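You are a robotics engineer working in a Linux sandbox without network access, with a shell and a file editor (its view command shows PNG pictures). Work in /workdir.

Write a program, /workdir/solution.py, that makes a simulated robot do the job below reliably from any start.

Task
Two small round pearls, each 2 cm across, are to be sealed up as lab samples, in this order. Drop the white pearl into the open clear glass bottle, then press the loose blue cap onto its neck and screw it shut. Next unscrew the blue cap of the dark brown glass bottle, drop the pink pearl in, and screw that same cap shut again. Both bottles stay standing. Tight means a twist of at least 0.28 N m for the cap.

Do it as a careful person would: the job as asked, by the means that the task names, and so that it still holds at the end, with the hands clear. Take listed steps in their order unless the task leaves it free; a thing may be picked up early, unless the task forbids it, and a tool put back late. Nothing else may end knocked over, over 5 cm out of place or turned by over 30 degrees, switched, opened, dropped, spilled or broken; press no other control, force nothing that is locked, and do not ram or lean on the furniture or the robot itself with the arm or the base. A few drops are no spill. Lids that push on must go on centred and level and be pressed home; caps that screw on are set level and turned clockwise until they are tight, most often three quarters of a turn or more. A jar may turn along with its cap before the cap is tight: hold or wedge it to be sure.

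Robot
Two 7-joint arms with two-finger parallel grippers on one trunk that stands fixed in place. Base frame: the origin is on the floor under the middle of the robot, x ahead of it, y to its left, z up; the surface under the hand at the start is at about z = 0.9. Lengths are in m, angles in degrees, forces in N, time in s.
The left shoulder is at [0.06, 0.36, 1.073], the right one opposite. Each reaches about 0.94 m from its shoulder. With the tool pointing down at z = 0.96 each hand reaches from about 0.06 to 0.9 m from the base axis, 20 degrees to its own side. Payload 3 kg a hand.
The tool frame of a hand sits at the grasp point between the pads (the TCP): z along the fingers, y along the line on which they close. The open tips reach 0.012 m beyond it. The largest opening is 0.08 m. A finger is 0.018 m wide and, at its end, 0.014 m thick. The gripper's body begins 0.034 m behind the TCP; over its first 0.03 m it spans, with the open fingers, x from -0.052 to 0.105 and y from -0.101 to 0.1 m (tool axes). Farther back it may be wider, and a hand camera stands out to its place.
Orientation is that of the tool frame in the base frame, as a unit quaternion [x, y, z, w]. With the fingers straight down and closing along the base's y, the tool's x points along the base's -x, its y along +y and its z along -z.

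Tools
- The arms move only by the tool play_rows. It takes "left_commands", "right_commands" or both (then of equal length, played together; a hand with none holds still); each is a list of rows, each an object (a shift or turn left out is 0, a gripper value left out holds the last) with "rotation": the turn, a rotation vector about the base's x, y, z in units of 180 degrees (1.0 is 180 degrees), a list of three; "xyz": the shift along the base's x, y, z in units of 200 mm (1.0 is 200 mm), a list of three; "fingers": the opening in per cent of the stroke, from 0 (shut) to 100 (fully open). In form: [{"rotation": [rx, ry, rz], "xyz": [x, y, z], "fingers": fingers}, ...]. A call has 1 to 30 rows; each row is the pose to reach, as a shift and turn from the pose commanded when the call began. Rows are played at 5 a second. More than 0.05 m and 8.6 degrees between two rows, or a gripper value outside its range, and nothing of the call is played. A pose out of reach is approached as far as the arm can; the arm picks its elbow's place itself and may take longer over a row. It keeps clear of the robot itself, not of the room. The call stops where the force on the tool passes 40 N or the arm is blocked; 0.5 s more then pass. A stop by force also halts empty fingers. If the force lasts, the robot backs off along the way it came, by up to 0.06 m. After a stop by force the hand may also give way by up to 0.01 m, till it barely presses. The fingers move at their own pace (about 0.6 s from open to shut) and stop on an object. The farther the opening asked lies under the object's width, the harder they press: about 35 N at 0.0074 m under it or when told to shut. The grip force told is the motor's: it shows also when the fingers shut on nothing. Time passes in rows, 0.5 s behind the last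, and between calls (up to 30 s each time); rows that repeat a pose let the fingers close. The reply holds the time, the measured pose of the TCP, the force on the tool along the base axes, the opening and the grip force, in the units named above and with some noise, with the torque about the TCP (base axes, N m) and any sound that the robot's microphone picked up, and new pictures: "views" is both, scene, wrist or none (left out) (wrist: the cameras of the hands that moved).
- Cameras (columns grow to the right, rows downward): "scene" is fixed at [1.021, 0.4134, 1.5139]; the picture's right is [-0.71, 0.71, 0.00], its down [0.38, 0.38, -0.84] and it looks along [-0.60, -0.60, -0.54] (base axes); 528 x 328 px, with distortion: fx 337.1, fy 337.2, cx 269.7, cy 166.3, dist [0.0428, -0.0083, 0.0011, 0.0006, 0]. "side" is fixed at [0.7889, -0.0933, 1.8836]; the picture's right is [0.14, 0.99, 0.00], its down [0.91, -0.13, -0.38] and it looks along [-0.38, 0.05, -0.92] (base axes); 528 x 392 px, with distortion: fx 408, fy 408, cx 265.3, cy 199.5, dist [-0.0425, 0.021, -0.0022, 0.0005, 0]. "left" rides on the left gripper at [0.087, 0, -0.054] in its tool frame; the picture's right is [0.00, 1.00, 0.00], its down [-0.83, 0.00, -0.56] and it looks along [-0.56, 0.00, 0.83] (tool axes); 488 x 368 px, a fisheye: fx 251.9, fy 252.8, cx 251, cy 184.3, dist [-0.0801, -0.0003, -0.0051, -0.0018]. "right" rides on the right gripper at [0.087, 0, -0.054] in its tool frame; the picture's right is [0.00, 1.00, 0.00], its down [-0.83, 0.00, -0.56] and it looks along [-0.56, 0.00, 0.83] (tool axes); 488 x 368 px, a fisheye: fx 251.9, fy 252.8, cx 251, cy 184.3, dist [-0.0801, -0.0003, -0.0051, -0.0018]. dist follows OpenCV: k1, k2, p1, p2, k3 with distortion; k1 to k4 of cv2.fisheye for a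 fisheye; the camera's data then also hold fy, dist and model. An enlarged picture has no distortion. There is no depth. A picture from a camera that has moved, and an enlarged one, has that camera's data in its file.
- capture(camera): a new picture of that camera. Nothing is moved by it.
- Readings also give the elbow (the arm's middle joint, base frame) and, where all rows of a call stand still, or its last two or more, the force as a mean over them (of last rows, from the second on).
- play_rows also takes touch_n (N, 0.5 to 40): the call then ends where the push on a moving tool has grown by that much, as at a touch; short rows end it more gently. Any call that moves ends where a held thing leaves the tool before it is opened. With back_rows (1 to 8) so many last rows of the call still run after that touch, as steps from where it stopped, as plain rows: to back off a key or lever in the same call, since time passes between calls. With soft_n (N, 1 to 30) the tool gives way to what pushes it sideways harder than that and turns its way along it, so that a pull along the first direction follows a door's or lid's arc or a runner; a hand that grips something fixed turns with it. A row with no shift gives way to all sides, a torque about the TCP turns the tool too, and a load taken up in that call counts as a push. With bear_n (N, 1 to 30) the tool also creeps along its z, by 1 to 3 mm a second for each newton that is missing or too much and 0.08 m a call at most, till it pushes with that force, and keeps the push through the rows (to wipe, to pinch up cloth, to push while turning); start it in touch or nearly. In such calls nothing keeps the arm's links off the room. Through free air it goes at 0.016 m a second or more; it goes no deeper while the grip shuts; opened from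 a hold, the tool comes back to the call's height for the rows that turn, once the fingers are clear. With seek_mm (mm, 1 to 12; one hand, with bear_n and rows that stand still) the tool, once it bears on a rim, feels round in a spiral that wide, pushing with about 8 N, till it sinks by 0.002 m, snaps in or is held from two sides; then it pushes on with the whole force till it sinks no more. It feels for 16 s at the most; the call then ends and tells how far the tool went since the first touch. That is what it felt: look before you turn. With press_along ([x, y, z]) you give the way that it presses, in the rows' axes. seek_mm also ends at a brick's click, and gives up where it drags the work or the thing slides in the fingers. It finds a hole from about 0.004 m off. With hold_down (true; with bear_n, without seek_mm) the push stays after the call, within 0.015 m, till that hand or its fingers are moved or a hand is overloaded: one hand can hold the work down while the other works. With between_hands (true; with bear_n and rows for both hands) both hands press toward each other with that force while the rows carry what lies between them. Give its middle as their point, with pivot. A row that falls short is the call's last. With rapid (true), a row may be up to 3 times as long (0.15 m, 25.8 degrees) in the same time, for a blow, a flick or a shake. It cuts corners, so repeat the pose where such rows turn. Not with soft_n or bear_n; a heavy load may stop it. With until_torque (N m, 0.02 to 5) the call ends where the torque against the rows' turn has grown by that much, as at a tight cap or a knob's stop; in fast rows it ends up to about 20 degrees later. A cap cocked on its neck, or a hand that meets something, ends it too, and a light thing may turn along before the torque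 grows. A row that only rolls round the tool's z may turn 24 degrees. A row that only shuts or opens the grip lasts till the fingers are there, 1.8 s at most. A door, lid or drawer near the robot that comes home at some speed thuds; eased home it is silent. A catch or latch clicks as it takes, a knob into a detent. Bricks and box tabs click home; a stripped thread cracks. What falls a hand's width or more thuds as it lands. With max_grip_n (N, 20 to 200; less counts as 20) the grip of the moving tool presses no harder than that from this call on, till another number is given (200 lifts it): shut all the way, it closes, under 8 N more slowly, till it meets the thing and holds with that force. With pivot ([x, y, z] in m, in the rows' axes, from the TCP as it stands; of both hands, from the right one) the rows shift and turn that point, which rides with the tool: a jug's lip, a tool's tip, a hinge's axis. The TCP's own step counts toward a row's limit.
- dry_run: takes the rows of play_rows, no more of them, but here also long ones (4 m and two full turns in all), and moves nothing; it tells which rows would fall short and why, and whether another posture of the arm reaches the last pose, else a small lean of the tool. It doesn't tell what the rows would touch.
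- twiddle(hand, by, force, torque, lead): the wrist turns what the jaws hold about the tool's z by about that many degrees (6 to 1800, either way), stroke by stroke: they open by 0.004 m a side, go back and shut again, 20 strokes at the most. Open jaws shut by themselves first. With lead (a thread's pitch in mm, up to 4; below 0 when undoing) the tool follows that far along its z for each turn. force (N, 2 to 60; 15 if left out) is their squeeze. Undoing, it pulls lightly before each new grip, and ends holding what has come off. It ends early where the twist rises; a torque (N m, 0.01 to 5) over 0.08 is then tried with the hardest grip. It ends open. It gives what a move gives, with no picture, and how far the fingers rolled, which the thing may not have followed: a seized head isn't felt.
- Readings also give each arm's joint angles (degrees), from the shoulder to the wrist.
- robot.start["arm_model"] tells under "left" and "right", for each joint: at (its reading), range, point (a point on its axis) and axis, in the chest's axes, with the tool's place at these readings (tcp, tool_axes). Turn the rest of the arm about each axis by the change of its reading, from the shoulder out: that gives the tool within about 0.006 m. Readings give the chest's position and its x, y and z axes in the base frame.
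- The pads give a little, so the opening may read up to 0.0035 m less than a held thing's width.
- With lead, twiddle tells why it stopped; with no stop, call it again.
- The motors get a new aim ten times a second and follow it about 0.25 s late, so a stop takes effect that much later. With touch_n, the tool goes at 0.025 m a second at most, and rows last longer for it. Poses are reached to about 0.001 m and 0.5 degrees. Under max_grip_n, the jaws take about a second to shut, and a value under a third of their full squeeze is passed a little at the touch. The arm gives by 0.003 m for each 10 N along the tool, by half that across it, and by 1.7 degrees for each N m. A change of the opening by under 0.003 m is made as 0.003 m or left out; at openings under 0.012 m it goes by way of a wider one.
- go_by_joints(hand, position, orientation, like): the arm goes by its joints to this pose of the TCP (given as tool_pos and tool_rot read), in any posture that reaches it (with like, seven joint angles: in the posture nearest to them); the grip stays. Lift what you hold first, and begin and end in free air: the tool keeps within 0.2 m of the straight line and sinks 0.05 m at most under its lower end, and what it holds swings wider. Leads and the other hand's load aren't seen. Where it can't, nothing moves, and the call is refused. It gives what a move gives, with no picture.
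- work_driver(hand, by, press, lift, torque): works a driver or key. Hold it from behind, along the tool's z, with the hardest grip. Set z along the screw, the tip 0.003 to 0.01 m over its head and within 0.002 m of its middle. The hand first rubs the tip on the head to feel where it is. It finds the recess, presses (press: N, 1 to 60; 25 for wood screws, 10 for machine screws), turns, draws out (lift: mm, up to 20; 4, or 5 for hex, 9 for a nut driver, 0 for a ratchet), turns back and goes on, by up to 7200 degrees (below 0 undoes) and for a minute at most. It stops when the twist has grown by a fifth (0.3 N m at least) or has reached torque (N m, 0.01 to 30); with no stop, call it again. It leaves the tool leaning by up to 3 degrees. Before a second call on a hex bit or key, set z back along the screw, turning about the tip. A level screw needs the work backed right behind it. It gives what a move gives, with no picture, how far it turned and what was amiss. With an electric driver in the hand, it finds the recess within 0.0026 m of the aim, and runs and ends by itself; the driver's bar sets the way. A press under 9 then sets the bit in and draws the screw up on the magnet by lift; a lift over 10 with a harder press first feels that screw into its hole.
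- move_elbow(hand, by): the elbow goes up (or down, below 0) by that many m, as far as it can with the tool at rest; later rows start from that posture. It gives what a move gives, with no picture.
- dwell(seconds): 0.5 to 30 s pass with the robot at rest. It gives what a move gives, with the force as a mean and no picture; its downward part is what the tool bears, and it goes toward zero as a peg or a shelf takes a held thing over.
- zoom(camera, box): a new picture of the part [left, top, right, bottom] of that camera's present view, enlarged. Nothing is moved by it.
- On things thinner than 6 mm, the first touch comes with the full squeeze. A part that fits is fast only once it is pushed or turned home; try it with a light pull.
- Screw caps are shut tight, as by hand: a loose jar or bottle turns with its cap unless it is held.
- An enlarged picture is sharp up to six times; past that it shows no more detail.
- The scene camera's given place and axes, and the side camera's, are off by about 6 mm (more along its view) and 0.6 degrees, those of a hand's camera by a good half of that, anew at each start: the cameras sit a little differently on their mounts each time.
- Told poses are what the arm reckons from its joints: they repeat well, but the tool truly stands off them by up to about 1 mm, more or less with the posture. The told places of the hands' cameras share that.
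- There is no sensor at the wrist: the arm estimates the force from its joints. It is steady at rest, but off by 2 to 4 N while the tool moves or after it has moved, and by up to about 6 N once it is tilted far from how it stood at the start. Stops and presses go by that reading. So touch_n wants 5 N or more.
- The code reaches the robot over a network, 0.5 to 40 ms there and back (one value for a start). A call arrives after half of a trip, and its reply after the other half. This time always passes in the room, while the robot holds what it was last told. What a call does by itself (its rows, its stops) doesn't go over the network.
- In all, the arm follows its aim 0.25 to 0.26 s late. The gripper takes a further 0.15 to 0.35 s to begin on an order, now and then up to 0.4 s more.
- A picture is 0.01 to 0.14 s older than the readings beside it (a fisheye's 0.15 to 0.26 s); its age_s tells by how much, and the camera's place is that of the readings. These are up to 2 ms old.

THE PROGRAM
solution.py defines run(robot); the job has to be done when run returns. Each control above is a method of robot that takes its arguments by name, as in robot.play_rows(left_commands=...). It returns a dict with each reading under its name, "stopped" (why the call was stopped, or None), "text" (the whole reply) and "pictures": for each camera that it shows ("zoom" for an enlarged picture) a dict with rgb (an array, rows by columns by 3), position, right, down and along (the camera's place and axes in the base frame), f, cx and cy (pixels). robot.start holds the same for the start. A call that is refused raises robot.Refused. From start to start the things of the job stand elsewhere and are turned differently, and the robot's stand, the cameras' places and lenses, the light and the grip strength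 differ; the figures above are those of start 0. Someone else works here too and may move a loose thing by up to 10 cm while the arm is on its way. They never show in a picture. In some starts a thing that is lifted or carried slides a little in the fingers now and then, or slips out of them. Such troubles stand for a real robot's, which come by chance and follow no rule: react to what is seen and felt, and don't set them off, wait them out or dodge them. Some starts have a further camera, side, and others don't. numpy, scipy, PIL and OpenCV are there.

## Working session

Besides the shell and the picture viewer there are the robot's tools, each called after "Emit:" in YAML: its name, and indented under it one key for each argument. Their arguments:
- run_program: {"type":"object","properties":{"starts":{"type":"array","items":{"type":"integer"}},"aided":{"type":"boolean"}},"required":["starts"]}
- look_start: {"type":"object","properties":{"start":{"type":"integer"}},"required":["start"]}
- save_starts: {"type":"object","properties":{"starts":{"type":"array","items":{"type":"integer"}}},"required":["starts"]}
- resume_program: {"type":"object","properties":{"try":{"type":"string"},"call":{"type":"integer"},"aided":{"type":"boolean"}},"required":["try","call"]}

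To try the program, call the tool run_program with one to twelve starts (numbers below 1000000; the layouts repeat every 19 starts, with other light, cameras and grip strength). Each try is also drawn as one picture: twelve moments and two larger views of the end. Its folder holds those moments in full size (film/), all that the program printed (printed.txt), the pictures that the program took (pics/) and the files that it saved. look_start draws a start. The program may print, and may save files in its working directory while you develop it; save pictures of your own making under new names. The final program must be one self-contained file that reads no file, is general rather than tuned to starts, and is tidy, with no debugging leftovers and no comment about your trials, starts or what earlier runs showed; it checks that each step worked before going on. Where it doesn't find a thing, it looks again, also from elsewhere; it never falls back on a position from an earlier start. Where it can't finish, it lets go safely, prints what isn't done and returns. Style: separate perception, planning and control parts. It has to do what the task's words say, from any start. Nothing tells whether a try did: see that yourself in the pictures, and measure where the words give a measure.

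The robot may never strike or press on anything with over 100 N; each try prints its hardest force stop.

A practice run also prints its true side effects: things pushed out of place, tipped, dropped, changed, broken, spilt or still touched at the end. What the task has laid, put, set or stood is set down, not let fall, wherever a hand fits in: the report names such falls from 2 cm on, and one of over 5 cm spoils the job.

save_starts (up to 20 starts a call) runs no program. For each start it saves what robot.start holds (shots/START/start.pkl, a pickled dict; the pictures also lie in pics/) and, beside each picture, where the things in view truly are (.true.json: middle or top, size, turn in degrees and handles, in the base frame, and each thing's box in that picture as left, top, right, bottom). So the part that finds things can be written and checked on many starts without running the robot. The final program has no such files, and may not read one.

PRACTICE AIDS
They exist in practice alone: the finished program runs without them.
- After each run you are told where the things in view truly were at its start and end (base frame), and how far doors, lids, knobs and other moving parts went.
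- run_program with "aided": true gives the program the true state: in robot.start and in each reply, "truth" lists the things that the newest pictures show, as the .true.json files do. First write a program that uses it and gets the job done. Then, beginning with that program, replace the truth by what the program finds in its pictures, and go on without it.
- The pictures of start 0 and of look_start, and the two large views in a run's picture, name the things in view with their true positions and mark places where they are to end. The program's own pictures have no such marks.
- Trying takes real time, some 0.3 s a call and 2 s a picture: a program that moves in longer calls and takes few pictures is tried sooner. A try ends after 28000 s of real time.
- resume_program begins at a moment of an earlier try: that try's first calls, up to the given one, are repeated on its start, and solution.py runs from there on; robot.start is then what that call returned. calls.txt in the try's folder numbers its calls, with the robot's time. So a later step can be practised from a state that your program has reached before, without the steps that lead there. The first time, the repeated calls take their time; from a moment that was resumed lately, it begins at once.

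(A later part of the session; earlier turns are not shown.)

```bash
cd /workdir && wc -l src/* && cat src/c_planning.py
```

```text
   68 src/a_head.py
  385 src/b_perception.py
  574 src/c_planning.py
  131 src/d_control.py
  475 src/e_job.py
 1633 total


# ------------------------------------------------------------------------------------------------ planning

FULLY_OPEN = 0.08
OVER_BOTTLES = BOTTLE_TOP + 0.08  # TCP height at which a hand and its load pass over the bottles
CLUTTER_TOP = TABLE + 0.03
EASY_REACH = 0.72  # level distance from a shoulder
BETWEEN_ARMS = np.array([0.61, 0.0])  # the place that both arms reach best
HOLD_HEIGHT = TABLE + 0.058
TWIST_HEIGHT = CAP_SHUT + 0.007
LOOKOUTS = ((0.5, 0.25, 180), (0.62, 0.1, 110), (0.62, 0.1, 250))  # ahead of a shoulder, inward of it, camera's side
TILT_RANGE = (-25, 55)  # of a hand that holds a cap on the table
CAP_IN_HAND = np.array([0, 0, 0.005])  # where a cap's middle is meant to be, in the tool frame
HALF_STROKE = 35  # a hand on the cap can turn this far either way without meeting the holding hand's camera


def angle_about(axis, a, b):
    sine = np.cross(a, b) @ axis
    cosine = (a * b).sum(-1) - (a @ axis) * (b @ axis)
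    return np.degrees(np.arctan2(sine, cosine))


def two_turns(outer, inner, a, b):
    """Angles about two axes that take direction a to b: both solutions stacked, NaN where there is none."""
    a, b = np.broadcast_arrays(unit(a), unit(b))
    cos = outer @ inner
    normal = np.cross(outer, inner)
    alpha = (b @ outer - cos * (a @ inner)) / (1 - cos ** 2)
    beta = (a @ inner - cos * (b @ outer)) / (1 - cos ** 2)
    rest = (1 - alpha ** 2 - beta ** 2 - 2 * alpha * beta * cos) / (normal @ normal)
    gamma = np.sqrt(np.where(rest >= 0, rest, np.nan))[:, None]
    flat = alpha[:, None] * outer + beta[:, None] * inner
    between = np.concatenate([flat + gamma * normal, flat - gamma * normal])
    return angle_about(outer, between, np.tile(b, (2, 1))), angle_about(inner, np.tile(a, (2, 1)), between)


def spaced(a, b, step):
    """Evenly spaced values from a to b, at most `step` apart in each coordinate."""
    return np.linspace(a, b, int(np.ceil(np.abs(np.subtract(b, a)).max() / step)) + 1)


def pointing(azimuth, tilt=0):
    """Tool axes with the camera out toward `azimuth` and the fingers down, or tilted up that way (90 is level)."""
    return turn(UP, azimuth + 180) @ turn((0, 1, 0), 180 + tilt)


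def azimuth_of(direction):
    return np.degrees(np.arctan2(direction[1], direction[0]))


class Arm:
    """Kinematics of one arm, and balls that cover its links."""

    def __init__(self, start, side):
        model = start["arm_model"][side]
        axes, origin = np.array(start["chest axes"], float), np.array(start["chest position"], float)
        self.side = side
        self.at = np.array(model["at"], float)
        self.low, self.high = np.array(model["range"], float).T
        self.point = origin + np.array(model["point"]) @ axes
        self.axis = unit(np.array(model["axis"]) @ axes)
        self.tcp = origin + np.array(model["tcp"]) @ axes
        self.rot = Rotation.from_matrix((np.array(model["tool_axes"]) @ axes).T).as_matrix()
        self.shoulder = self.point[0]
        self.link, self.centres, self.radii = self._cover()
        parked = self.postures(self.shoulder + (0.42, 0.1 * self.shoulder[1], 0.25), pointing(180))
        self.rest = parked[np.abs(parked[:, [0, 2, 4]]).sum(1).argmin()]

    def _cover(self):
        shoulder, bend, elbow, wrist = self.point[[0, 2, 3, 4]]
        fore = self.axis[4] * np.sign(self.axis[4] @ (wrist - elbow))
        out, z = self.axis[5] * np.sign(self.axis[0] @ UP), self.rot[:, 2]
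        rods = [(2, shoulder, 0.25 * shoulder + 0.75 * bend, 0.06),
                (2, 0.25 * shoulder + 0.75 * bend, elbow, 0.065),
                (3, elbow - 0.055 * self.axis[3], elbow + 0.055 * self.axis[3], 0.06),
                (3, elbow, wrist - 0.3 * fore, 0.065),
                (4, wrist - 0.3 * fore, wrist - 0.22 * fore, 0.058),
                (4, wrist - 0.2 * fore + 0.03 * out, wrist - 0.1 * fore + 0.08 * out, 0.045),
                (4, wrist - 0.1 * fore + 0.085 * out, wrist + 0.085 * out, 0.042),
                (4, wrist + 0.075 * out, wrist + 0.04 * out, 0.058),
                (5, wrist + 0.02 * out, wrist - 0.005 * out, 0.055),
                (5, wrist, self.tcp - 0.21 * z, 0.05),
                (5, self.tcp - 0.25 * z, self.tcp - 0.14 * z, 0.047)]
        balls = [(link, centre, radius) for link, a, b, radius in rods for centre in spaced(a, b, 0.6 * radius)]
        return map(np.array, zip(*balls))

    def links(self, q):
        """Turn and shift of each link from where the model has it, for an array of postures."""
        q = np.atleast_2d(q)
        rot, shift = np.tile(np.eye(3), (len(q), 1, 1)), np.zeros((len(q), 3))
        rots, shifts = [], []
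        for k in range(7):
            step = turn(self.axis[k], q[:, k] - self.at[k])
            shift = shift + apply(rot, self.point[k] - step @ self.point[k])
            rot = rot @ step
            rots.append(rot)
            shifts.append(shift)
        return np.stack(rots, 1), np.stack(shifts, 1)

    def tool(self, q):
        rots, shifts = self.links(q)
        return rots[:, 6] @ self.tcp + shifts[:, 6], rots[:, 6] @ self.rot

    def body(self, q):
        rots, shifts = self.links(q)
        return apply(rots[:, self.link], self.centres) + shifts[:, self.link]

    def slack(self, q, swing=0):
        """Degrees to the nearest joint limit or to a straight elbow, with the last joint swinging either way."""
        play = np.minimum(q - self.low, self.high - q)
        play[..., 6] -= swing
        return np.minimum(play.min(-1), q[..., 3] - 27)

    def postures(self, pos, rot):
        """The postures that reach a pose, one set for every few degrees of the last joint."""
        shoulder, elbow, wrist, flange = self.point[[0, 3, 4, 6]]
        axis = self.axis
        d7 = np.arange(self.low[6], self.high[6], 2.0) - self.at[6]
        whole = rot @ self.rot.T
        r6 = whole @ turn(axis[6], -d7)
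        moved = pos + whole @ (flange - self.tcp) + r6 @ (wrist - flange)
        upper, lower = np.linalg.norm(shoulder - elbow), np.linalg.norm(wrist - elbow)
        cos = (upper ** 2 + lower ** 2 - ((moved - shoulder) ** 2).sum(1)) / (2 * upper * lower)
        d7, r6, moved, cos = (values[np.abs(cos) < 1] for values in (d7, r6, moved, cos))
        folded = angle_about(axis[3], wrist - elbow, shoulder - elbow)
        d4 = folded - np.sign(folded) * np.degrees(np.arccos(cos))
        r4 = turn(axis[3], d4)
        from_forearm = apply(r4.swapaxes(1, 2), shoulder - elbow) + elbow - wrist
        d5, d6 = two_turns(axis[4], axis[5], apply(r6.swapaxes(1, 2), shoulder - moved), from_forearm)
        r3 = np.tile(r6, (2, 1, 1)) @ (np.tile(r4, (2, 1, 1)) @ turn(axis[4], d5) @ turn(axis[5], d6)).swapaxes(1, 2)
        d1, d2 = two_turns(axis[0], axis[1], axis[2], r3 @ axis[2])
        rest = (turn(axis[0], d1) @ turn(axis[1], d2)).swapaxes(1, 2) @ np.tile(r3, (2, 1, 1))
        d3 = angle_about(axis[2], axis[1], rest @ axis[1])
        q = self.at + np.c_[d1, d2, d3, np.tile(d4, 4), np.tile(d5, 2), np.tile(d6, 2), np.tile(d7, 4)]
        q = (q - self.low) % 360 + self.low
        return q[self.slack(q) > 0]


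def hand_boxes(opening):
    """Boxes (low and high corner, in tool axes) that cover a hand: four for the body, four for the fingers."""
    body = [((-0.022, -0.103, -0.07), (0.022, 0.103, -0.035)),
            ((-0.036, -0.103, -0.142), (0.036, 0.103, -0.07)),
            ((-0.052, -0.017, -0.086), (-0.022, 0.017, -0.045)),
            ((0.036, -0.013, -0.095), (0.111, 0.013, -0.05))]
    fingers = [((-0.009, way * opening / 2, back), (0.009, way * (opening / 2 + thick), back + 0.024))
               for way in (-1, 1) for back, thick in ((-0.012, 0.016), (-0.036, 0.026))]
    return np.sort(np.array(body + fingers), axis=1)


@lru_cache
def hand_points(opening):
    """Points on the surface of the hand's body, and of its fingers."""
    groups = []
    for low, high in hand_boxes(opening):
        points = np.array(list(product(*(spaced(a, b, 0.015) for a, b in zip(low, high)))))
        groups.append(points[(np.isclose(points, low) | np.isclose(points, high)).any(1)])
    return np.vstack(groups[:4]), np.vstack(groups[4:])


def corner_gap(across, up):
    """Distance from an upright column, given the distances from its side and from its top."""
    return np.hypot(np.maximum(across, 0), np.maximum(up, 0)) + np.minimum(np.maximum(across, up), 0)


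def distance_from(mask):
    return cv2.distanceTransform((~mask).astype(np.uint8), cv2.DIST_L2, 5) * WORK_AREA.step


@dataclass
class Room:
    """What one arm has to keep clear of."""
    from_clutter: np.ndarray  # level distance, over the work area
    columns: list  # (place, radius, top) of the known things
    other: Arm
    other_posture: np.ndarray
    failed_ways: list  # others are preferred to these, so that a retry doesn't meet the same trouble

    def gaps(self, points, radius):
        """Least distances of each set of balls from the table, the things on it, the other arm and its hand."""
        z = points[..., 2]
        things = corner_gap(WORK_AREA.read(self.from_clutter, points) - 0.003, z - CLUTTER_TOP)
        for place, size, top in self.columns:
            across = np.linalg.norm(points[..., :2] - place[:2], axis=-1) - size
            things = np.minimum(things, corner_gap(across, z - top) - 0.003)
        balls = cdist(points.reshape(-1, 3), self.other.body(self.other_posture)[0]) - self.other.radii
        arm = balls.min(1).reshape(z.shape) - 0.015
        hand = np.full(z.shape, np.inf)
        near = arm < 0.2
        pos, rot = (part[0] for part in self.other.tool(self.other_posture))
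        local, boxes = ((points[near] - pos) @ rot)[:, None], hand_boxes(FULLY_OPEN)
        outside = np.maximum(np.maximum(boxes[:, 0] - local, local - boxes[:, 1]), 0)
        hand[near] = np.linalg.norm(outside, axis=-1).min(1) - 0.001
        return np.stack([(gap - radius).min(-1) for gap in (z - TABLE, things, arm, hand)], -1)

    def hand_gaps(self, pos, rot, opening):
        """Gaps of the hand's body and fingers at each of some poses."""
        return np.concatenate([self.gaps(pos[:, None] + points @ rot.swapaxes(-1, -2), margin)
                               for points, margin in zip(hand_points(opening), (0.003, 0))], -1)

    def arm_gaps(self, arm, q):
        return self.gaps(arm.body(q), arm.radii + 0.005)


@dataclass(eq=False)
class Thing:
    name: str
    look: Look
    width: float
    dark_glass: bool = None  # bottles only
    on_table: bool = True  # it belongs to the things that should show on the table
    place: np.ndarray = None  # where it was last seen there
    axis: np.ndarray = field(default_factory=UP.copy)  # and how it lay

    @property
    def is_bottle(self):
        return self.dark_glass is not None

    @property
    def is_upright(self):
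        return self.axis[2] > 0.5

    @property
    def centre(self):
        return at_height(self.place, self.look.height_at(self.axis))

    def note(self, seen):
        self.look, self.place, self.axis = seen.look, seen.place, seen.look.axis(seen, self.axis)

    def lies_like(self, other):
        return apart(self.place, other.place) < 0.012 and self.axis @ other.axis > np.cos(np.radians(15))

    def columns(self):
        if self.is_bottle:
            return [(self.place, BOTTLE_RADIUS, BOTTLE_SHOULDER + 0.005), (self.place, CAP_RADIUS, BOTTLE_TOP + 0.011)]
        return [(self.place, self.width / 2, 2 * self.centre[2] - TABLE)]


@dataclass
class Grasp:
    """How a cap sits between the fingers, in the tool frame."""
    centre: np.ndarray
    axis: np.ndarray

    @property
    def tilt(self):
        """The hand's tilt at which the cap is upright."""
        return np.degrees(np.arctan2(self.axis[0], -self.axis[2]))


@dataclass
class Table:
    """What is known of the table: the things of the job, and level distances from all else and from its edge."""
    things: list
    from_clutter: np.ndarray
    from_edge: np.ndarray
    failed_ways: list = field(default_factory=list)

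    def lying_about(self, but=None):
        return [thing for thing in self.things if thing.on_table and thing.place is not None and thing is not but]

    def supposing(self, thing, place):
        """The table as it would be with a thing upright at another place, or taken away (None)."""
        return replace(self, things=[replace(t, place=place, axis=UP) if t is thing else t for t in self.things])

    def named(self, name):
        return next(thing for thing in self.things if thing.name == name)

    def is_taken(self, place, but):
        """Whether a bottle other than this thing is known to stand at a place."""
        return any(thing.is_bottle and apart(thing.place, place) < BOTTLE_RADIUS for thing in self.lying_about(but))

    def columns(self, but=None):
        return [column for thing in self.lying_about(but) for column in thing.columns()]

    def chart(self, views):
        """Map the clutter: all that covers the table top and isn't one of the things, or hidden behind them."""
        bare, top = map_table(views)
        hidden = [hidden_by(view, self.columns()) for view in views]
        bare |= np.all(hidden, 0) | np.any(hidden, 0) & (self.from_clutter > 0)
        self.from_clutter, self.from_edge = distance_from(top & ~bare), distance_from(~top)

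    def room(self, other, other_posture, but=None):
        return Room(self.from_clutter, self.columns(but), other, other_posture, self.failed_ways)

    def from_things(self, but=None):
        return np.min([np.linalg.norm(WORK_AREA.xy - thing.place, axis=-1) - thing.width / 2
                       for thing in self.lying_about(but)], 0)

    def free_spots(self, thing, near):
        """Places with bare table round them for this thing, the roomiest and nearest to `near` first."""
        room = np.min([self.from_clutter, self.from_edge, self.from_things(but=thing) - 0.03], 0)
        xy, room = WORK_AREA.xy[::15, ::15].reshape(-1, 2), room[::15, ::15].ravel()
        cost = np.linalg.norm(xy - near[:2], axis=1) - 3 * np.minimum(room, 0.1)
        return [xy[k] for k in np.argsort(cost) if room[k] > thing.width / 2 + 0.025]


def crowding(gaps):
    """A cost that grows as gaps shrink below three centimetres, and is endless where one closes."""
    cost = 2 * np.maximum(1 - gaps / 0.03, 0) ** 2 + 4 * np.maximum(1 - gaps / 0.006, 0) ** 2
    return np.where(gaps > 0, cost, np.inf).sum(-1)


@dataclass
class Way:
    """A hand's approach at one orientation: from the first stop, in free air, straight on through the others."""
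    arm: Arm
    rot: np.ndarray
    stops: np.ndarray
    opening: float
    cost: float = 0.0
    swing: float = 0.0  # the hand is to turn this far either way at the last stop
    postures: np.ndarray = None

    def shifted(self, offset):
        return replace(self, stops=self.stops + at_height(offset, 0))

    def is_like(self, other):
        return (self.arm is other.arm and np.linalg.norm(self.stops[-1] - other.stops[-1]) < 0.02
                and np.abs(self.rot - other.rot).max() < 0.4)


def posture_chains(way):
    """Each posture at the way's first stop, with those that the arm passes from there by the least joint motion."""
    path = np.vstack([way.stops[:1]] + [spaced(a, b, 0.06)[1:] for a, b in zip(way.stops, way.stops[1:])])
    passed = []
    for pos in path:
        postures = way.arm.postures(pos, way.rot)
        if not len(postures):
            return np.empty((0, len(path), 7))
        passed.append(postures[cdist(passed[-1], postures).argmin(1)] if passed else postures)
    chains = np.stack(passed, 1)
    return chains[np.abs(np.diff(chains, axis=1)).max((1, 2)) < 25]


def rated(way, room, limit=np.inf):
    """The way with its best postures and its full cost. None if it can't be gone, or only above the limit."""
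    arm, chains = way.arm, posture_chains(way)
    slack = arm.slack(chains, way.swing).min(1)
    strain = np.abs(chains[:, 0] - arm.rest) @ [1, 1, 1, 0.3, 0.6, 0.3, 0.2] / 100
    costs = way.cost + 3 * sum(map(way.is_like, room.failed_ways))
    costs = costs + np.where(slack > 4, strain + 3 * np.maximum(1 - slack / 25, 0) ** 2, np.inf)
    if not (costs < limit).any():
        return None
    path = np.vstack([spaced(a, b, 0.03) for a, b in zip(way.stops, way.stops[1:])])
    swings = turn(UP, spaced(-way.swing, way.swing, 20)) @ way.rot
    costs += crowding(np.minimum(room.hand_gaps(path, way.rot, way.opening).min(0),
                                 room.hand_gaps(way.stops[-1:], swings, way.opening).min(0)))
    best = [k for k in np.argsort(costs)[:60:2] if costs[k] < limit]
    if not best:
        return None
    gaps = room.arm_gaps(arm, chains[best].reshape(-1, 7)).reshape(len(best), chains.shape[1], -1)
    costs = costs[best] + crowding(gaps.min(1))
    return replace(way, cost=costs.min(), postures=chains[best[costs.argmin()]]) if costs.min() < limit else None


def cheapest(ways, room, count=1):
    """Up to `count` ways that can be gone, the cheapest first."""
    found = []
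    for way in sorted(ways, key=lambda w: w.cost):
        limit = found[-1].cost if len(found) == count else np.inf
        if way.cost < limit and (way := rated(way, room, limit)):
            found = sorted(found + [way], key=lambda w: w.cost)[:count]
    return found


def from_above(arm, rot, stops, opening, cost=0.0, swing=0.0, height=OVER_BOTTLES):
    """Ways down through these stops: from straight above them, and from nearer to the shoulder."""
    top = at_height(stops[0], height)
    inward = unit((arm.shoulder - top) * (1, 1, 0))
    return [Way(arm, rot, np.array([top + pull * inward, *stops]), opening, cost + 20 * pull, swing)
            for pull in (0, 0.04)]


def fingers_over(point, azimuth, tilt, lift):
    """The pose that has the middle of the pads' lowest corner region on a point, and the tips `lift` under it."""
    rot = pointing(azimuth, tilt)
    lean = np.radians(tilt)
    across = -0.011 * np.sin(lean)
    lowest = 0.012 * np.cos(lean) + 0.009 * abs(np.sin(lean))
    along = (lowest - lift + across * np.sin(lean)) / np.cos(lean)
    return point - rot @ (across, 0, along), rot


def pearl_ways(arm, centre, opening, pause):
    """Ways that bring the pads' ends to a pearl's middle, upright or, to reach farther, leaning."""
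    ways = []
    for azimuth, tilt in product(range(0, 360, 15), (0, 15, -15, 30, 45)):
        pos, rot = fingers_over(centre, azimuth, tilt, 0.004)
        ways += from_above(arm, rot, [pos + pause * UP, pos], opening, cost=abs(tilt) / 12)
    return ways


def cap_ways(arm, centre, rot, in_hand=CAP_IN_HAND, cost=0.0):
    pos = centre - rot @ in_hand
    return from_above(arm, rot, [pos + 0.055 * UP, pos], 0.066, cost)


def pick_ways(arm, thing):
    """Ways to take a pearl or a cap from the table; a fallen cap so that the hand can then tilt it toward upright."""
    if thing.look is not LOOSE_CAP:
        return pearl_ways(arm, thing.centre, 0.04, pause=0.04)
    if abs(thing.axis[2]) < 0.5:
        options = product((azimuth_of(thing.axis), azimuth_of(-thing.axis)), range(TILT_RANGE[0], 50, 10))
    else:
        options = product(range(0, 360, 15), [0] if thing.is_upright else [TILT_RANGE[0], TILT_RANGE[0] + 10])
    ways = []
    for rot in (pointing(*option) for option in options):
        tilt = Grasp(CAP_IN_HAND, thing.axis @ rot).tilt
        lean_left = abs(tilt - np.clip(tilt, *TILT_RANGE))
        ways += cap_ways(arm, thing.centre, rot, cost=max(lean_left - 25, 0) / 2)
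    return ways


def put_ways(arm, thing, spot, grasp):
    """Ways to set a pearl or a cap on the table; the cap as near to upright as the hand can tilt."""
    if thing.look is not LOOSE_CAP:
        return pearl_ways(arm, at_height(spot, thing.look.height), 0.04, pause=0.04)
    ways = []
    for azimuth, lean in product(range(0, 360, 15), (0, np.clip(grasp.tilt, -20, 20))):
        rot = pointing(azimuth, np.clip(grasp.tilt - lean, *TILT_RANGE))
        centre = at_height(spot, LOOSE_CAP.height_at(rot @ grasp.axis))
        ways += cap_ways(arm, centre, rot, grasp.centre, cost=abs(lean))
    return ways


def drop_ways(arm, place):
    """Ways that bring a pearl just over a bottle's mouth."""
    return pearl_ways(arm, at_height(place, BOTTLE_TOP + 0.009), 0.03, pause=0.016)


def peek_ways(arm, place, camera):
    """Ways that have the camera, which is at this point of the tool frame, straight over a bottle's mouth."""
    ways = []
    for azimuth, tilt in product(range(0, 360, 30), (0, 15)):
        rot = pointing(azimuth, -tilt)
        pos = at_height(place - (rot @ camera)[:2], OVER_BOTTLES)
        ways.append(Way(arm, rot, np.array([pos, pos + 0.001 * UP]), FULLY_OPEN, tilt / 15))
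    return ways


def lookout_way(arm, ahead, inward, azimuth):
    pos = arm.shoulder + (ahead, -inward * np.sign(arm.shoulder[1]), 0.17)
    return Way(arm, pointing(azimuth), np.array([pos, pos + 0.001 * UP]), FULLY_OPEN)


def calibration_ways(arm, place):
    """Ways to look at a bottle's top from two heights with the hand turned far either way."""
    stops = [at_height(place, BOTTLE_TOP + z) for z in (0.09, 0.04)]
    return [way for azimuth in range(0, 360, 30) for swing, cost in ((90, 0), (60, 1))
            for way in from_above(arm, pointing(azimuth), stops, FULLY_OPEN, cost, swing, BOTTLE_TOP + 0.1)]


def hold_ways(arm, place):
    """Ways that lower a level hand behind a bottle and then take it round the body."""
    ways = []
    for azimuth, (back, cost) in product(range(-135, 136, 5), ((0.035, 0), (0.015, 1))):
        rot = pointing(azimuth, 86)
        ahead = unit(rot[:, 2] * (1, 1, 0))
        pos = at_height(place, HOLD_HEIGHT) - 0.004 * ahead
        behind = pos - back * ahead
        stops = [at_height(behind, BOTTLE_TOP + 0.11), at_height(behind, BOTTLE_TOP + 0.03), behind, pos]
        ways.append(Way(arm, rot, np.array(stops), FULLY_OPEN, cost))
    return ways


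def twist_ways(arm, place, hold_rot):
    """Ways down onto a held bottle's cap, with the camera away from the holding hand."""
    stops = [at_height(place, TWIST_HEIGHT + z) for z in (0.03, 0)]
    return from_above(arm, pointing(azimuth_of(hold_rot[:, 2])), stops, 0.06, swing=HALF_STROKE)


def carry_ways(arm, place, spot):
    """Ways that take a bottle by its top and carry it, barely lifted, to another spot."""
    stops = [at_height(place, CAP_SHUT + 0.037), at_height(place, CAP_SHUT), at_height(spot, CAP_SHUT)]
    return [way for azimuth in range(0, 360, 15) for way in from_above(arm, pointing(azimuth), stops, 0.066)]


def work_cost(table, hold, worker, bottle):
    """What it costs the other arm to work a held bottle's top and to fetch a loose cap; endless if it can't."""
    tasks = [(twist_ways(worker, bottle.place, hold.rot), bottle)]
    tasks += [(pick_ways(worker, thing), thing) for thing in table.lying_about() if thing.look is LOOSE_CAP]
    cost = 0
    for ways, thing in tasks:
        found = cheapest(ways, table.room(hold.arm, hold.postures[-1], thing))
        if not found:
            return np.inf
        cost += found[0].cost
    return cost


def plan_hold(table, holder, worker, bottle):
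    """The best way for one arm to hold a bottle while the other works; None if there is none."""
    choices = []
    for way in cheapest(hold_ways(holder, bottle.place), table.room(worker, worker.rest, bottle), count=30):
        if (work := work_cost(table, way, worker, bottle)) < np.inf:
            choices.append(replace(way, cost=way.cost + work))
        if len(choices) == 4:
            break
    return min(choices, key=lambda w: w.cost, default=None)


def best_hold(table, arms, bottle):
    """The better of the two arms' holds; None if neither has one."""
    ways = [plan_hold(table, *pair, bottle) for pair in (arms, arms[::-1])]
    return min(filter(None, ways), key=lambda w: w.cost, default=None)


def spots_for(table, arm, thing, near):
    """Free spots within an arm's easy reach; of two that are as roomy, first the one more toward the other arm."""
    spots = table.free_spots(thing, (near[:2] + BETWEEN_ARMS) / 2)
    return [spot for spot in spots if apart(spot, arm.shoulder) < EASY_REACH][:100]


def handy_spots(spots, table, arms, bottle, cap):
    """Those of the spots from which the cap can be fetched while this bottle is held."""
    holds = [(plan_hold(table.supposing(cap, None), *pair, bottle), pair[1]) for pair in (arms, arms[::-1])]
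    for spot in spots:
        after = table.supposing(cap, spot)
        if any(hold and work_cost(after, hold, worker, bottle) < np.inf
               and rated(hold, after.room(worker, worker.rest, bottle)) for hold, worker in holds):
            yield spot


def plan_carry(table, arms, bottle, cap):
    """A way to carry a bottle, over bare table, to a spot nearby where it can be held and worked."""
    clear = np.min([table.from_clutter, table.from_edge, table.from_things(but=bottle)], 0)
    spots = [spot for spot in table.free_spots(bottle, (bottle.place + BETWEEN_ARMS) / 2)
             if apart(spot, bottle.place) > 0.04 and WORK_AREA.read(
                 clear, spaced(bottle.place, spot, 0.01)[3:]).min() > BOTTLE_RADIUS + 0.012]
    for scene in (table, table.supposing(cap, None)):  # if need be, the cap is moved out of the way afterwards
        choices = []
        for spot in spots[:20]:
            after = scene.supposing(bottle, spot)
            carries = [way for arm, other in (arms, arms[::-1])
                       for way in cheapest(carry_ways(arm, bottle.place, spot), table.room(other, other.rest, bottle))]
            if carries and (hold := best_hold(after, arms, after.named(bottle.name))):
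                choices += [replace(way, cost=way.cost + hold.cost + 20 * apart(spot, bottle.place)) for way in carries]
            if len(choices) >= 6:
                break
        if choices:
            return min(choices, key=lambda w: w.cost)
    return None


def route(arm, room, start, goal, opening):
    """Postures that take the arm from start to goal by its joints, clear of the room. None if none is found."""
    def raised(q, degrees):
        return q - np.array([0, degrees, 0, 0, 0, 0, 0])

    def gaps(q):
        return np.c_[room.hand_gaps(*arm.tool(q), opening), room.arm_gaps(arm, q)].min(0)

    middle = (start + goal) / 2
    detours = [[]]
    for degrees in (8, 16, 30):
        detours += [[raised(middle, degrees)], [raised(start, degrees), raised(goal, degrees)]]
    detours += [[arm.rest], [raised(start, 20), arm.rest, raised(goal, 20)]]
    scatter = np.random.default_rng(0).normal(size=(200, 7)) * np.linspace(8, 30, 200)[:, None]
    detours += [[via] for via in raised(middle, 10) + scatter if arm.slack(via) > 3]

    wanted = np.minimum(gaps(np.array([start, goal])) - 0.003, 0.03)
    best, least_lack = None, 0.02
    for detour in detours:
        legs = list(zip([start] + detour, detour + [goal]))
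        path = np.vstack([spaced(a, b, 4) for a, b in legs])
        left = gaps(path)
        lack = (wanted - left).max()
        if lack < least_lack and (left > np.minimum(wanted, 0.005)).all() and arm.slack(path[1:]).min() > 0:
            best, least_lack = legs, lack
        if least_lack <= 0:
            break
    return best and [a + (b - a) * t for a, b in best
                     for t in spaced(0, 1, 60 / max(60, np.abs(b - a)[:6].max()))[1:]]
```

```bash
cd /workdir && cat src/e_job.py
```

```text
# ------------------------------------------------------------------------------------------------- the job

ATTEMPTS = 6
TIGHT_TWIST = 0.45  # as the arms read it; less their error, that is still above the 0.28 N m asked for
AMPLE_TWIST = 0.6
FINE_TURN = 1.5
CARRY_LIFT = 0.005


class Job:
    def __init__(self, robot):
        readings = dict(robot.start)
        self.hands = [Hand(robot, side, readings) for side in SIDES]
        self.arms = [hand.arm for hand in self.hands]
        self.clear = Thing("clear bottle", OPEN_BOTTLE, 2 * BOTTLE_RADIUS, dark_glass=False)
        self.brown = Thing("brown bottle", CAPPED_BOTTLE, 2 * BOTTLE_RADIUS, dark_glass=True)
        self.cap = Thing("cap", LOOSE_CAP, 2 * CAP_RADIUS)  # whichever cap is off its bottle
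        self.white = Thing("white pearl", WHITE_PEARL, 2 * PEARL_RADIUS)
        self.pink = Thing("pink pearl", PINK_PEARL, 2 * PEARL_RADIUS)
        uncharted = np.zeros(WORK_AREA.xy.shape[:2])
        self.table = Table([self.clear, self.brown, self.cap, self.white, self.pink], uncharted, uncharted)
        self.holder = None  # the hand that holds a bottle
        self.last_way = None  # of the step under way

    def steps(self):
        return [("find the things and check the hand cameras", self.prepare),
                ("drop the white pearl into the clear bottle", lambda: self.drop(self.white, self.clear)),
                ("screw the loose cap onto the clear bottle", lambda: self.close(self.clear)),
                ("unscrew the brown bottle's cap", lambda: self.uncap(self.brown)),
                ("drop the pink pearl into the brown bottle", lambda: self.drop(self.pink, self.brown)),
                ("screw the brown bottle shut again", lambda: self.close(self.brown))]

    def run(self):
        self.let_go()
        steps = self.steps()
        for k, (what, step) in enumerate(steps):
            if not self.attempt(what, step):
                print("Not done: " + "; ".join(what for what, _ in steps[k:]) + ".")
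                return
        print("Both pearls are sealed in their bottles.")

    def attempt(self, what, step):
        for _ in range(ATTEMPTS):
            try:
                step()
                return True
            except Mishap as mishap:
                print(f"Trying to {what}: {mishap}.")
                if self.last_way:
                    self.table.failed_ways.append(self.last_way)
            finally:
                self.last_way = None
                self.let_go()
        return False

    def let_go(self):
        """Put down what is carried, release what is held and park both arms."""
        for hand in sorted(self.hands, key=lambda h: h is self.holder):
            for _ in range(3):
                try:
                    self.withdraw(hand)
                    break
                except Mishap as mishap:
                    print(f"While letting go: {mishap}.")

    def withdraw(self, hand):
        if hand.load is not None:
            hand.back_out()
            self.put_down(hand)
        if hand is self.holder:
            hand.open(FULLY_OPEN)
            self.holder = None
        elif hand.way_out:
            hand.open(min(max(hand.width + 0.012, 0.04), FULLY_OPEN))
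        hand.back_out()
        hand.open(FULLY_OPEN)
        self.travel(hand, hand.arm.rest)

    # Keeping track of the things

    def survey(self, *needed):
        """Look over the table from the parked hands. Needed things that don't show from there are searched for."""
        views = {hand.wide_view(): hand for hand in self.hands}
        missing = [thing for thing in self.table.things if thing.on_table and not self.spot(thing, views)]
        for thing in needed:
            if thing in missing:
                self.locate(thing)
        self.table.chart(views)

    def locate(self, thing):
        if not self.search(thing):
            raise Mishap(f"the {thing.name} is nowhere to be seen")

    def search(self, thing):
        """Look for a thing from where the hands are, and then from other places. Tells whether it was found."""
        free = [hand for hand in self.hands if hand is not self.holder]
        if self.spot(thing, {hand.wide_view(): hand for hand in free}):
            return True
        for lookout, hand in product(LOOKOUTS, free):
            if hand.load is None and (way := self.best_way(hand, [lookout_way(hand.arm, *lookout)])):
                self.travel(hand, way.postures[0])
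                found = self.spot(thing, {hand.wide_view(): hand})
                self.travel(hand, hand.arm.rest)
                if found:
                    return True
        return False

    def spot(self, thing, views):
        """Check the likely places of a thing in enlarged views, and note where it is. Tells whether it was found."""
        looks = sorted((OPEN_BOTTLE, CAPPED_BOTTLE), key=lambda look: look is not thing.look)
        for look in looks if thing.is_bottle else [thing.look]:
            likely = likely_places(list(views), look)
            if thing.place is not None and look is thing.look:
                last = at_height(thing.place, look.height)
                likely.insert(0, (last, sorted((view for view in views if view.shows(last)),
                                               key=lambda view: view.pixel_size(last))))
            for place, clearest in likely:
                if self.table.is_taken(place, but=thing):
                    continue
                for view in clearest:
                    if thing.is_bottle and is_dark_glass(view, place) != thing.dark_glass:
                        continue
                    if seen := self.sight(views[view], look, place):
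                        thing.note(seen)
                        return True
        return False

    def sight(self, hand, look, place):
        """A sighting of a thing near this place, in an enlarged view of this hand; None if it isn't there."""
        expected = at_height(place, look.height)
        return measure(hand.close_view(expected, look.size + 0.025), look, expected, 0.02)

    def confirm(self, hand, thing):
        """Whether a hand sees the thing about where it was; its exact place is noted."""
        if seen := self.sight(hand, thing.look, thing.place):
            thing.note(seen)
        return seen is not None

    def has_moved(self, thing):
        """Whether a free hand, from afar, sees the thing at another place than the one noted."""
        noted = replace(thing)
        if self.search(thing) and not thing.lies_like(noted):
            return True
        thing.place = noted.place
        return False

    def check_grasp(self, hand):
        """Measure how the carried cap sits between the fingers. Tells whether it could be seen well enough."""
        expected = hand.pos + hand.rot @ hand.grasp.centre
        view = hand.close_view(expected, LOOSE_CAP.size + 0.012)
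        rot = hand.rot @ turn((0, 1, 0), -hand.grasp.tilt)
        if seen := fit_outline(view, LOOSE_CAP, expected, rot, hinge=hand.rot[:, 1]):
            hand.grasp = Grasp((seen.centre - hand.pos) @ hand.rot, -seen.rot[:, 2] @ hand.rot)
        return seen is not None

    # Getting there

    def partner(self, hand):
        return self.hands[1 - self.hands.index(hand)]

    def hand_of(self, way):
        return self.hands[self.arms.index(way.arm)]

    def room(self, hand, but=None):
        other = self.partner(hand)
        return self.table.room(other.arm, other.joints, but)

    def best_way(self, hand, ways, thing=None):
        return next(iter(cheapest(ways, self.room(hand, but=thing))), None)

    def fetching_hand(self, thing, bottle=None):
        """The hand that best gets at a thing; if possible one that can also bring it over this bottle."""
        def effort(hand):
            pick = self.best_way(hand, pick_ways(hand.arm, thing), thing)
            drop = bottle and self.best_way(hand, drop_ways(hand.arm, bottle.place), bottle)
            return pick is None, drop is None, sum(way.cost for way in (pick, drop) if way)
        return min(self.hands, key=effort)

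    def travel(self, hand, posture):
        if hand.is_at(posture):
            return
        postures = route(hand.arm, self.room(hand), hand.joints, posture, FULLY_OPEN)
        if postures is None:
            raise Mishap(f"no free path was found for the {hand.side} arm")
        hand.travel(postures)

    def approach(self, hand, thing, plan, way=None):
        """Take a hand to the second stop of a planned way, looking at the thing from both stops.

        If the thing doesn't lie as it did, it is sought and the way planned anew. Gives the way, moved onto the thing.
        """
        for _ in range(3):
            way, planned = way or plan(), replace(thing)
            if way is None:
                raise Mishap(f"the {hand.side} hand has no free way to the {thing.name}")
            self.last_way = way
            if hand.load is None:
                hand.open(way.opening)
            self.travel(hand, way.postures[0])
            found = self.confirm(hand, thing)
            if found and thing.lies_like(planned):
                hand.advance(way.shifted(thing.place - planned.place).stops[1], way.rot)
                view_is_blocked = hand.load is self.cap
                found = view_is_blocked or self.confirm(hand, thing)
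                if found and thing.lies_like(planned):
                    return way.shifted(thing.place - planned.place)
            hand.back_out()
            if not found:
                self.table.failed_ways.append(way)
                self.locate(thing)
            way = None
        raise Mishap(f"the {thing.name} is not where it was seen")

    def reach_top(self, hand, bottle):
        return self.approach(hand, bottle, lambda: self.best_way(
            hand, twist_ways(hand.arm, bottle.place, self.holder.rot), bottle))

    # Handling the things

    def calibrate(self, hand):
        """Find how the hand's camera sits on its mount, by looking at the nearer bottle's top from several poses."""
        bottle = min((self.clear, self.brown), key=lambda b: apart(b.place, hand.arm.shoulder))
        way = self.approach(hand, bottle, lambda: self.best_way(hand, calibration_ways(hand.arm, bottle.place)))
        sightings = []
        for stop, swings in ((1, -1), (2, 0), (2, 2), (1, 0)):
            hand.step(way.stops[stop] - hand.pos, swings * way.swing * UP)
            sightings.append(self.sight(hand, bottle.look, bottle.place))
            if sightings[-1] is None:
                raise Mishap(f"the {bottle.name} is not where it was seen")
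        mount = calibrate(sightings)
        if mount is None:
            raise Mishap(f"the {hand.side} camera's views of the {bottle.name} disagree")
        hand.mount = mount
        hand.way_out.clear()
        self.withdraw(hand)

    def pick(self, hand, thing):
        way = self.approach(hand, thing, lambda: self.best_way(hand, pick_ways(hand.arm, thing), thing))
        hand.advance(way.stops[-1], way.rot, guarded=True, within=0.001)
        hand.grip(thing.width, GENTLE_GRIP)
        hand.load, hand.grasp, thing.place = thing, Grasp(CAP_IN_HAND, thing.axis @ hand.rot), None
        hand.back_out()

    def put_down(self, hand):
        """Set the hand's load on a free spot."""
        thing = hand.load
        if thing is self.cap and thing.is_upright:
            self.check_grasp(hand)
        spots = spots_for(self.table, hand.arm, thing, hand.pos)
        if thing is self.cap and self.holder is None:
            bottle = self.clear if self.clear.look is OPEN_BOTTLE else self.brown
            spots = chain(handy_spots(spots, self.table, self.arms, bottle, thing), spots)
        for spot in spots:
            if way := self.best_way(hand, put_ways(hand.arm, thing, spot, hand.grasp)):
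                break
        else:
            raise Mishap(f"no free spot was found for the {thing.name}")
        self.travel(hand, way.postures[0])
        hand.advance(way.stops[1], way.rot)
        hand.advance(way.stops[-1] + 0.012 * UP, way.rot, guarded=True)
        hand.step(-0.016 * UP, pace=(0.0015, 4), touch_n=7, may_stop=True)
        hand.open(way.opening)
        thing.place = spot
        if thing is self.cap:
            thing.axis = hand.rot @ hand.grasp.axis
        hand.back_out()

    def shift(self, hand, cap):
        """Take the loose cap up and put it down where it is handy, turned toward upright if it has fallen over."""
        self.pick(hand, cap)
        self.withdraw(hand)
        self.survey(cap)

    def stand_up(self, cap):
        for _ in range(4):
            if cap.is_upright:
                return
            self.shift(self.fetching_hand(cap), cap)
        raise Mishap("the cap does not come to lie with its top up")

    def make_room(self, bottle):
        """Move the loose cap if that is enough to let a bottle be held and worked, or else the bottle itself."""
        cap = self.cap
        for hand in self.hands:
            if cap.on_table and self.best_way(hand, pick_ways(hand.arm, cap), cap):
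                spots = handy_spots(spots_for(self.table, hand.arm, cap, cap.place), self.table, self.arms, bottle, cap)
                if next(spots, None) is not None:
                    return self.shift(hand, cap)
        if way := plan_carry(self.table, self.arms, bottle, cap):
            return self.carry(bottle, way)
        if not cap.on_table:
            raise Mishap(f"there is no room to hold the {bottle.name}")
        return self.shift(self.fetching_hand(cap), cap)

    def carry(self, bottle, way):
        """Move a bottle a short way, barely off the table."""
        hand = self.hand_of(way)
        way = self.approach(hand, bottle, lambda: None, way)
        top, spot = way.stops[-2:]
        hand.advance(top, way.rot, guarded=True, within=0.001)
        hand.grip(2 * (CAP_RADIUS if bottle.look is CAPPED_BOTTLE else MOUTH_RADII[1]), FIRM_GRIP)
        try:
            hand.move(top + CARRY_LIFT * UP, way.rot, pace=(0.002, 4))
            hand.move(spot + CARRY_LIFT * UP, way.rot, pace=(0.005, 4), touch_n=12)
        finally:
            bottle.place = hand.pos[:2]
            hand.way_out = [at_height(hand.pos, OVER_BOTTLES)]
            hand.move(at_height(hand.pos, top[2] - 0.001), pace=(0.001, 4), touch_n=7, may_stop=True)
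        self.withdraw(hand)
        self.survey(bottle)

    def hold(self, bottle):
        """Take a bottle round its body with one hand. Gives the other hand, which can then work its cap."""
        for _ in range(3):
            if way := best_hold(self.table, self.arms, bottle):
                break
            self.make_room(bottle)
        else:
            raise Mishap(f"there is no room to hold the {bottle.name}")
        hand = self.hand_of(way)
        worker = self.partner(hand)
        way = self.approach(hand, bottle, lambda: plan_hold(self.table, hand.arm, worker.arm, bottle), way)
        self.holder = hand
        hand.advance(way.stops[2], way.rot, guarded=True)
        if self.has_moved(bottle):
            raise Mishap(f"the {bottle.name} is not where it was seen")
        hand.advance(way.stops[3], way.rot, guarded=True, within=0.001)
        hand.grip(bottle.width, FULL_GRIP)
        return worker

    def seat(self, hand, way, bottle):
        """Press the carried cap onto the held bottle's neck, and let go of it there."""
        if not self.check_grasp(hand) or abs(hand.grasp.tilt) > 10:
            raise Mishap("the cap sits askew between the fingers")
        rot = way.rot @ turn((0, 1, 0), hand.grasp.tilt)
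        on_rim = at_height(bottle.place, BOTTLE_TOP + CAP_HEIGHT / 2) - rot @ hand.grasp.centre
        hand.advance(on_rim + 0.006 * UP, rot, within=0.0006)
        for options in ({}, {"seek_mm": 5}):
            hand.press(12, **options)
            if hand.pos[2] < on_rim[2] - 0.009:
                hand.open(way.opening)
                self.cap.on_table, bottle.look = False, CAPPED_BOTTLE
                hand.settle(way.stops[-1], way.rot)
                return
        raise Mishap("the cap does not go down over the neck")

    def regrip(self, hand, way, side, force=FIRM_GRIP):
        """Take a new grip on the cap, with the hand turned to one side. Gives the twist that is read without load."""
        hand.open(way.opening)
        rot = turn(UP, side * HALF_STROKE) @ way.rot
        hand.move(way.stops[-1], rot)
        hand.settle(way.stops[-1], rot)
        idle = self.twist(hand)
        hand.grip(2 * CAP_RADIUS, force)
        if abs(self.holder.width - 2 * BOTTLE_RADIUS) > 0.005:
            raise Mishap("the bottle has shifted in the holding hand")
        return idle

    def twist(self, hand):
        """The clockwise twist on the cap, as the mean of what the two hands feel."""
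        return (hand.torque - self.holder.torque) / 2

    def tighten(self, hand, way):
        """Run the cap down in strokes until it resists, then draw it up in small steps. Tells whether it got tight."""
        force = FIRM_GRIP
        for _ in range(12):
            self.regrip(hand, way, 1)
            if not hand.screw(-2 * HALF_STROKE, pace=(0.01, 4), until_torque=0.35, may_stop=True):
                continue
            idle = self.regrip(hand, way, 1, force)
            for _ in range(int(2 * HALF_STROKE / FINE_TURN)):
                hand.screw(-FINE_TURN)
                if self.twist(hand) - idle > AMPLE_TWIST:
                    break
            if self.twist(hand) - idle > TIGHT_TWIST:
                return True
            force = FULL_GRIP
        return False

    def take_off(self, hand, way, bottle):
        """Unscrew the held bottle's cap and put it on the table."""
        for strokes in (8, 3, 5):
            for force in [FULL_GRIP] + [FIRM_GRIP] * (strokes - 1):
                self.regrip(hand, way, -1, force)
                hand.screw(2 * HALF_STROKE, pace=(0.01, 6))
            still_on = hand.step(0.022 * UP, pace=(0.002, 8), touch_n=9, may_stop=True)
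            if not still_on:
                break
            hand.move(way.stops[-1])
        else:
            raise Mishap("the cap does not come off")
        hand.load, hand.grasp = self.cap, Grasp(CAP_IN_HAND, UP @ hand.rot)
        self.cap.on_table, self.cap.place, self.cap.axis, bottle.look = True, None, UP, OPEN_BOTTLE
        hand.back_out()
        if not self.confirm(hand, bottle):
            raise Mishap(f"the {bottle.name} does not look open")
        self.put_down(hand)

    def peek(self, hand, bottle):
        """Whether a pearl is seen through the bottle's mouth."""
        way = self.best_way(hand, peek_ways(hand.arm, bottle.place, hand.camera))
        if way is None:
            return False
        self.travel(hand, way.postures[0])
        view = hand.close_view(bottle.centre, bottle.look.size)
        return measure(view, BOTTLED_PEARL, at_height(bottle.place, BOTTLED_PEARL.height), 0.02) is not None

    # The steps

    def prepare(self):
        self.survey(*self.table.things)
        for hand in self.hands:
            if not hand.mount.any():
                self.calibrate(hand)

    def drop(self, pearl, bottle):
        self.survey(bottle)
        if pearl.place is None and not self.search(pearl):
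            nearer = min(self.hands, key=lambda h: apart(bottle.place, h.arm.shoulder))
            if not self.peek(nearer, bottle):
                raise Mishap(f"the {pearl.name} is nowhere to be seen")
        else:
            hand = self.fetching_hand(pearl, bottle)
            self.pick(hand, pearl)
            way = self.approach(hand, bottle, lambda: self.best_way(hand, drop_ways(hand.arm, bottle.place), bottle))
            hand.advance(way.stops[-1], way.rot, guarded=True)
            hand.open(way.opening)
            hand.back_out()
            if not self.peek(hand, bottle) and self.search(pearl):
                raise Mishap(f"the {pearl.name} fell beside the {bottle.name}")
        pearl.on_table = False

    def close(self, bottle):
        self.survey(bottle)
        self.cap.on_table = bottle.look is OPEN_BOTTLE
        if self.cap.on_table:
            if self.cap.place is None:
                self.locate(self.cap)
            self.stand_up(self.cap)
        hand = self.hold(bottle)
        if self.cap.on_table:
            self.pick(hand, self.cap)
            if not self.cap.is_upright:
                raise Mishap("the cap does not lie with its top up")
        way = self.reach_top(hand, bottle)
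        if self.cap.on_table:
            self.seat(hand, way, bottle)
        else:
            hand.advance(way.stops[-1], way.rot, guarded=True)
        tight = self.tighten(hand, way)
        hand.open(way.opening)
        hand.back_out()
        seen = self.sight(hand, CAPPED_BOTTLE, bottle.place)
        if seen is None:
            raise Mishap(f"the {bottle.name} does not look shut")
        if not tight or seen.rise > 0.003:
            hand.advance(way.stops[-1], way.rot, guarded=True)
            self.take_off(hand, way, bottle)
            raise Mishap("the cap did not run home on its thread")

    def uncap(self, bottle):
        self.survey(bottle)
        if bottle.look is CAPPED_BOTTLE:
            self.cap.on_table = False
            hand = self.hold(bottle)
            way = self.reach_top(hand, bottle)
            hand.advance(way.stops[-1], way.rot, guarded=True)
            self.take_off(hand, way, bottle)
        self.cap.on_table = True


def run(robot):
    Job(robot).run()
```

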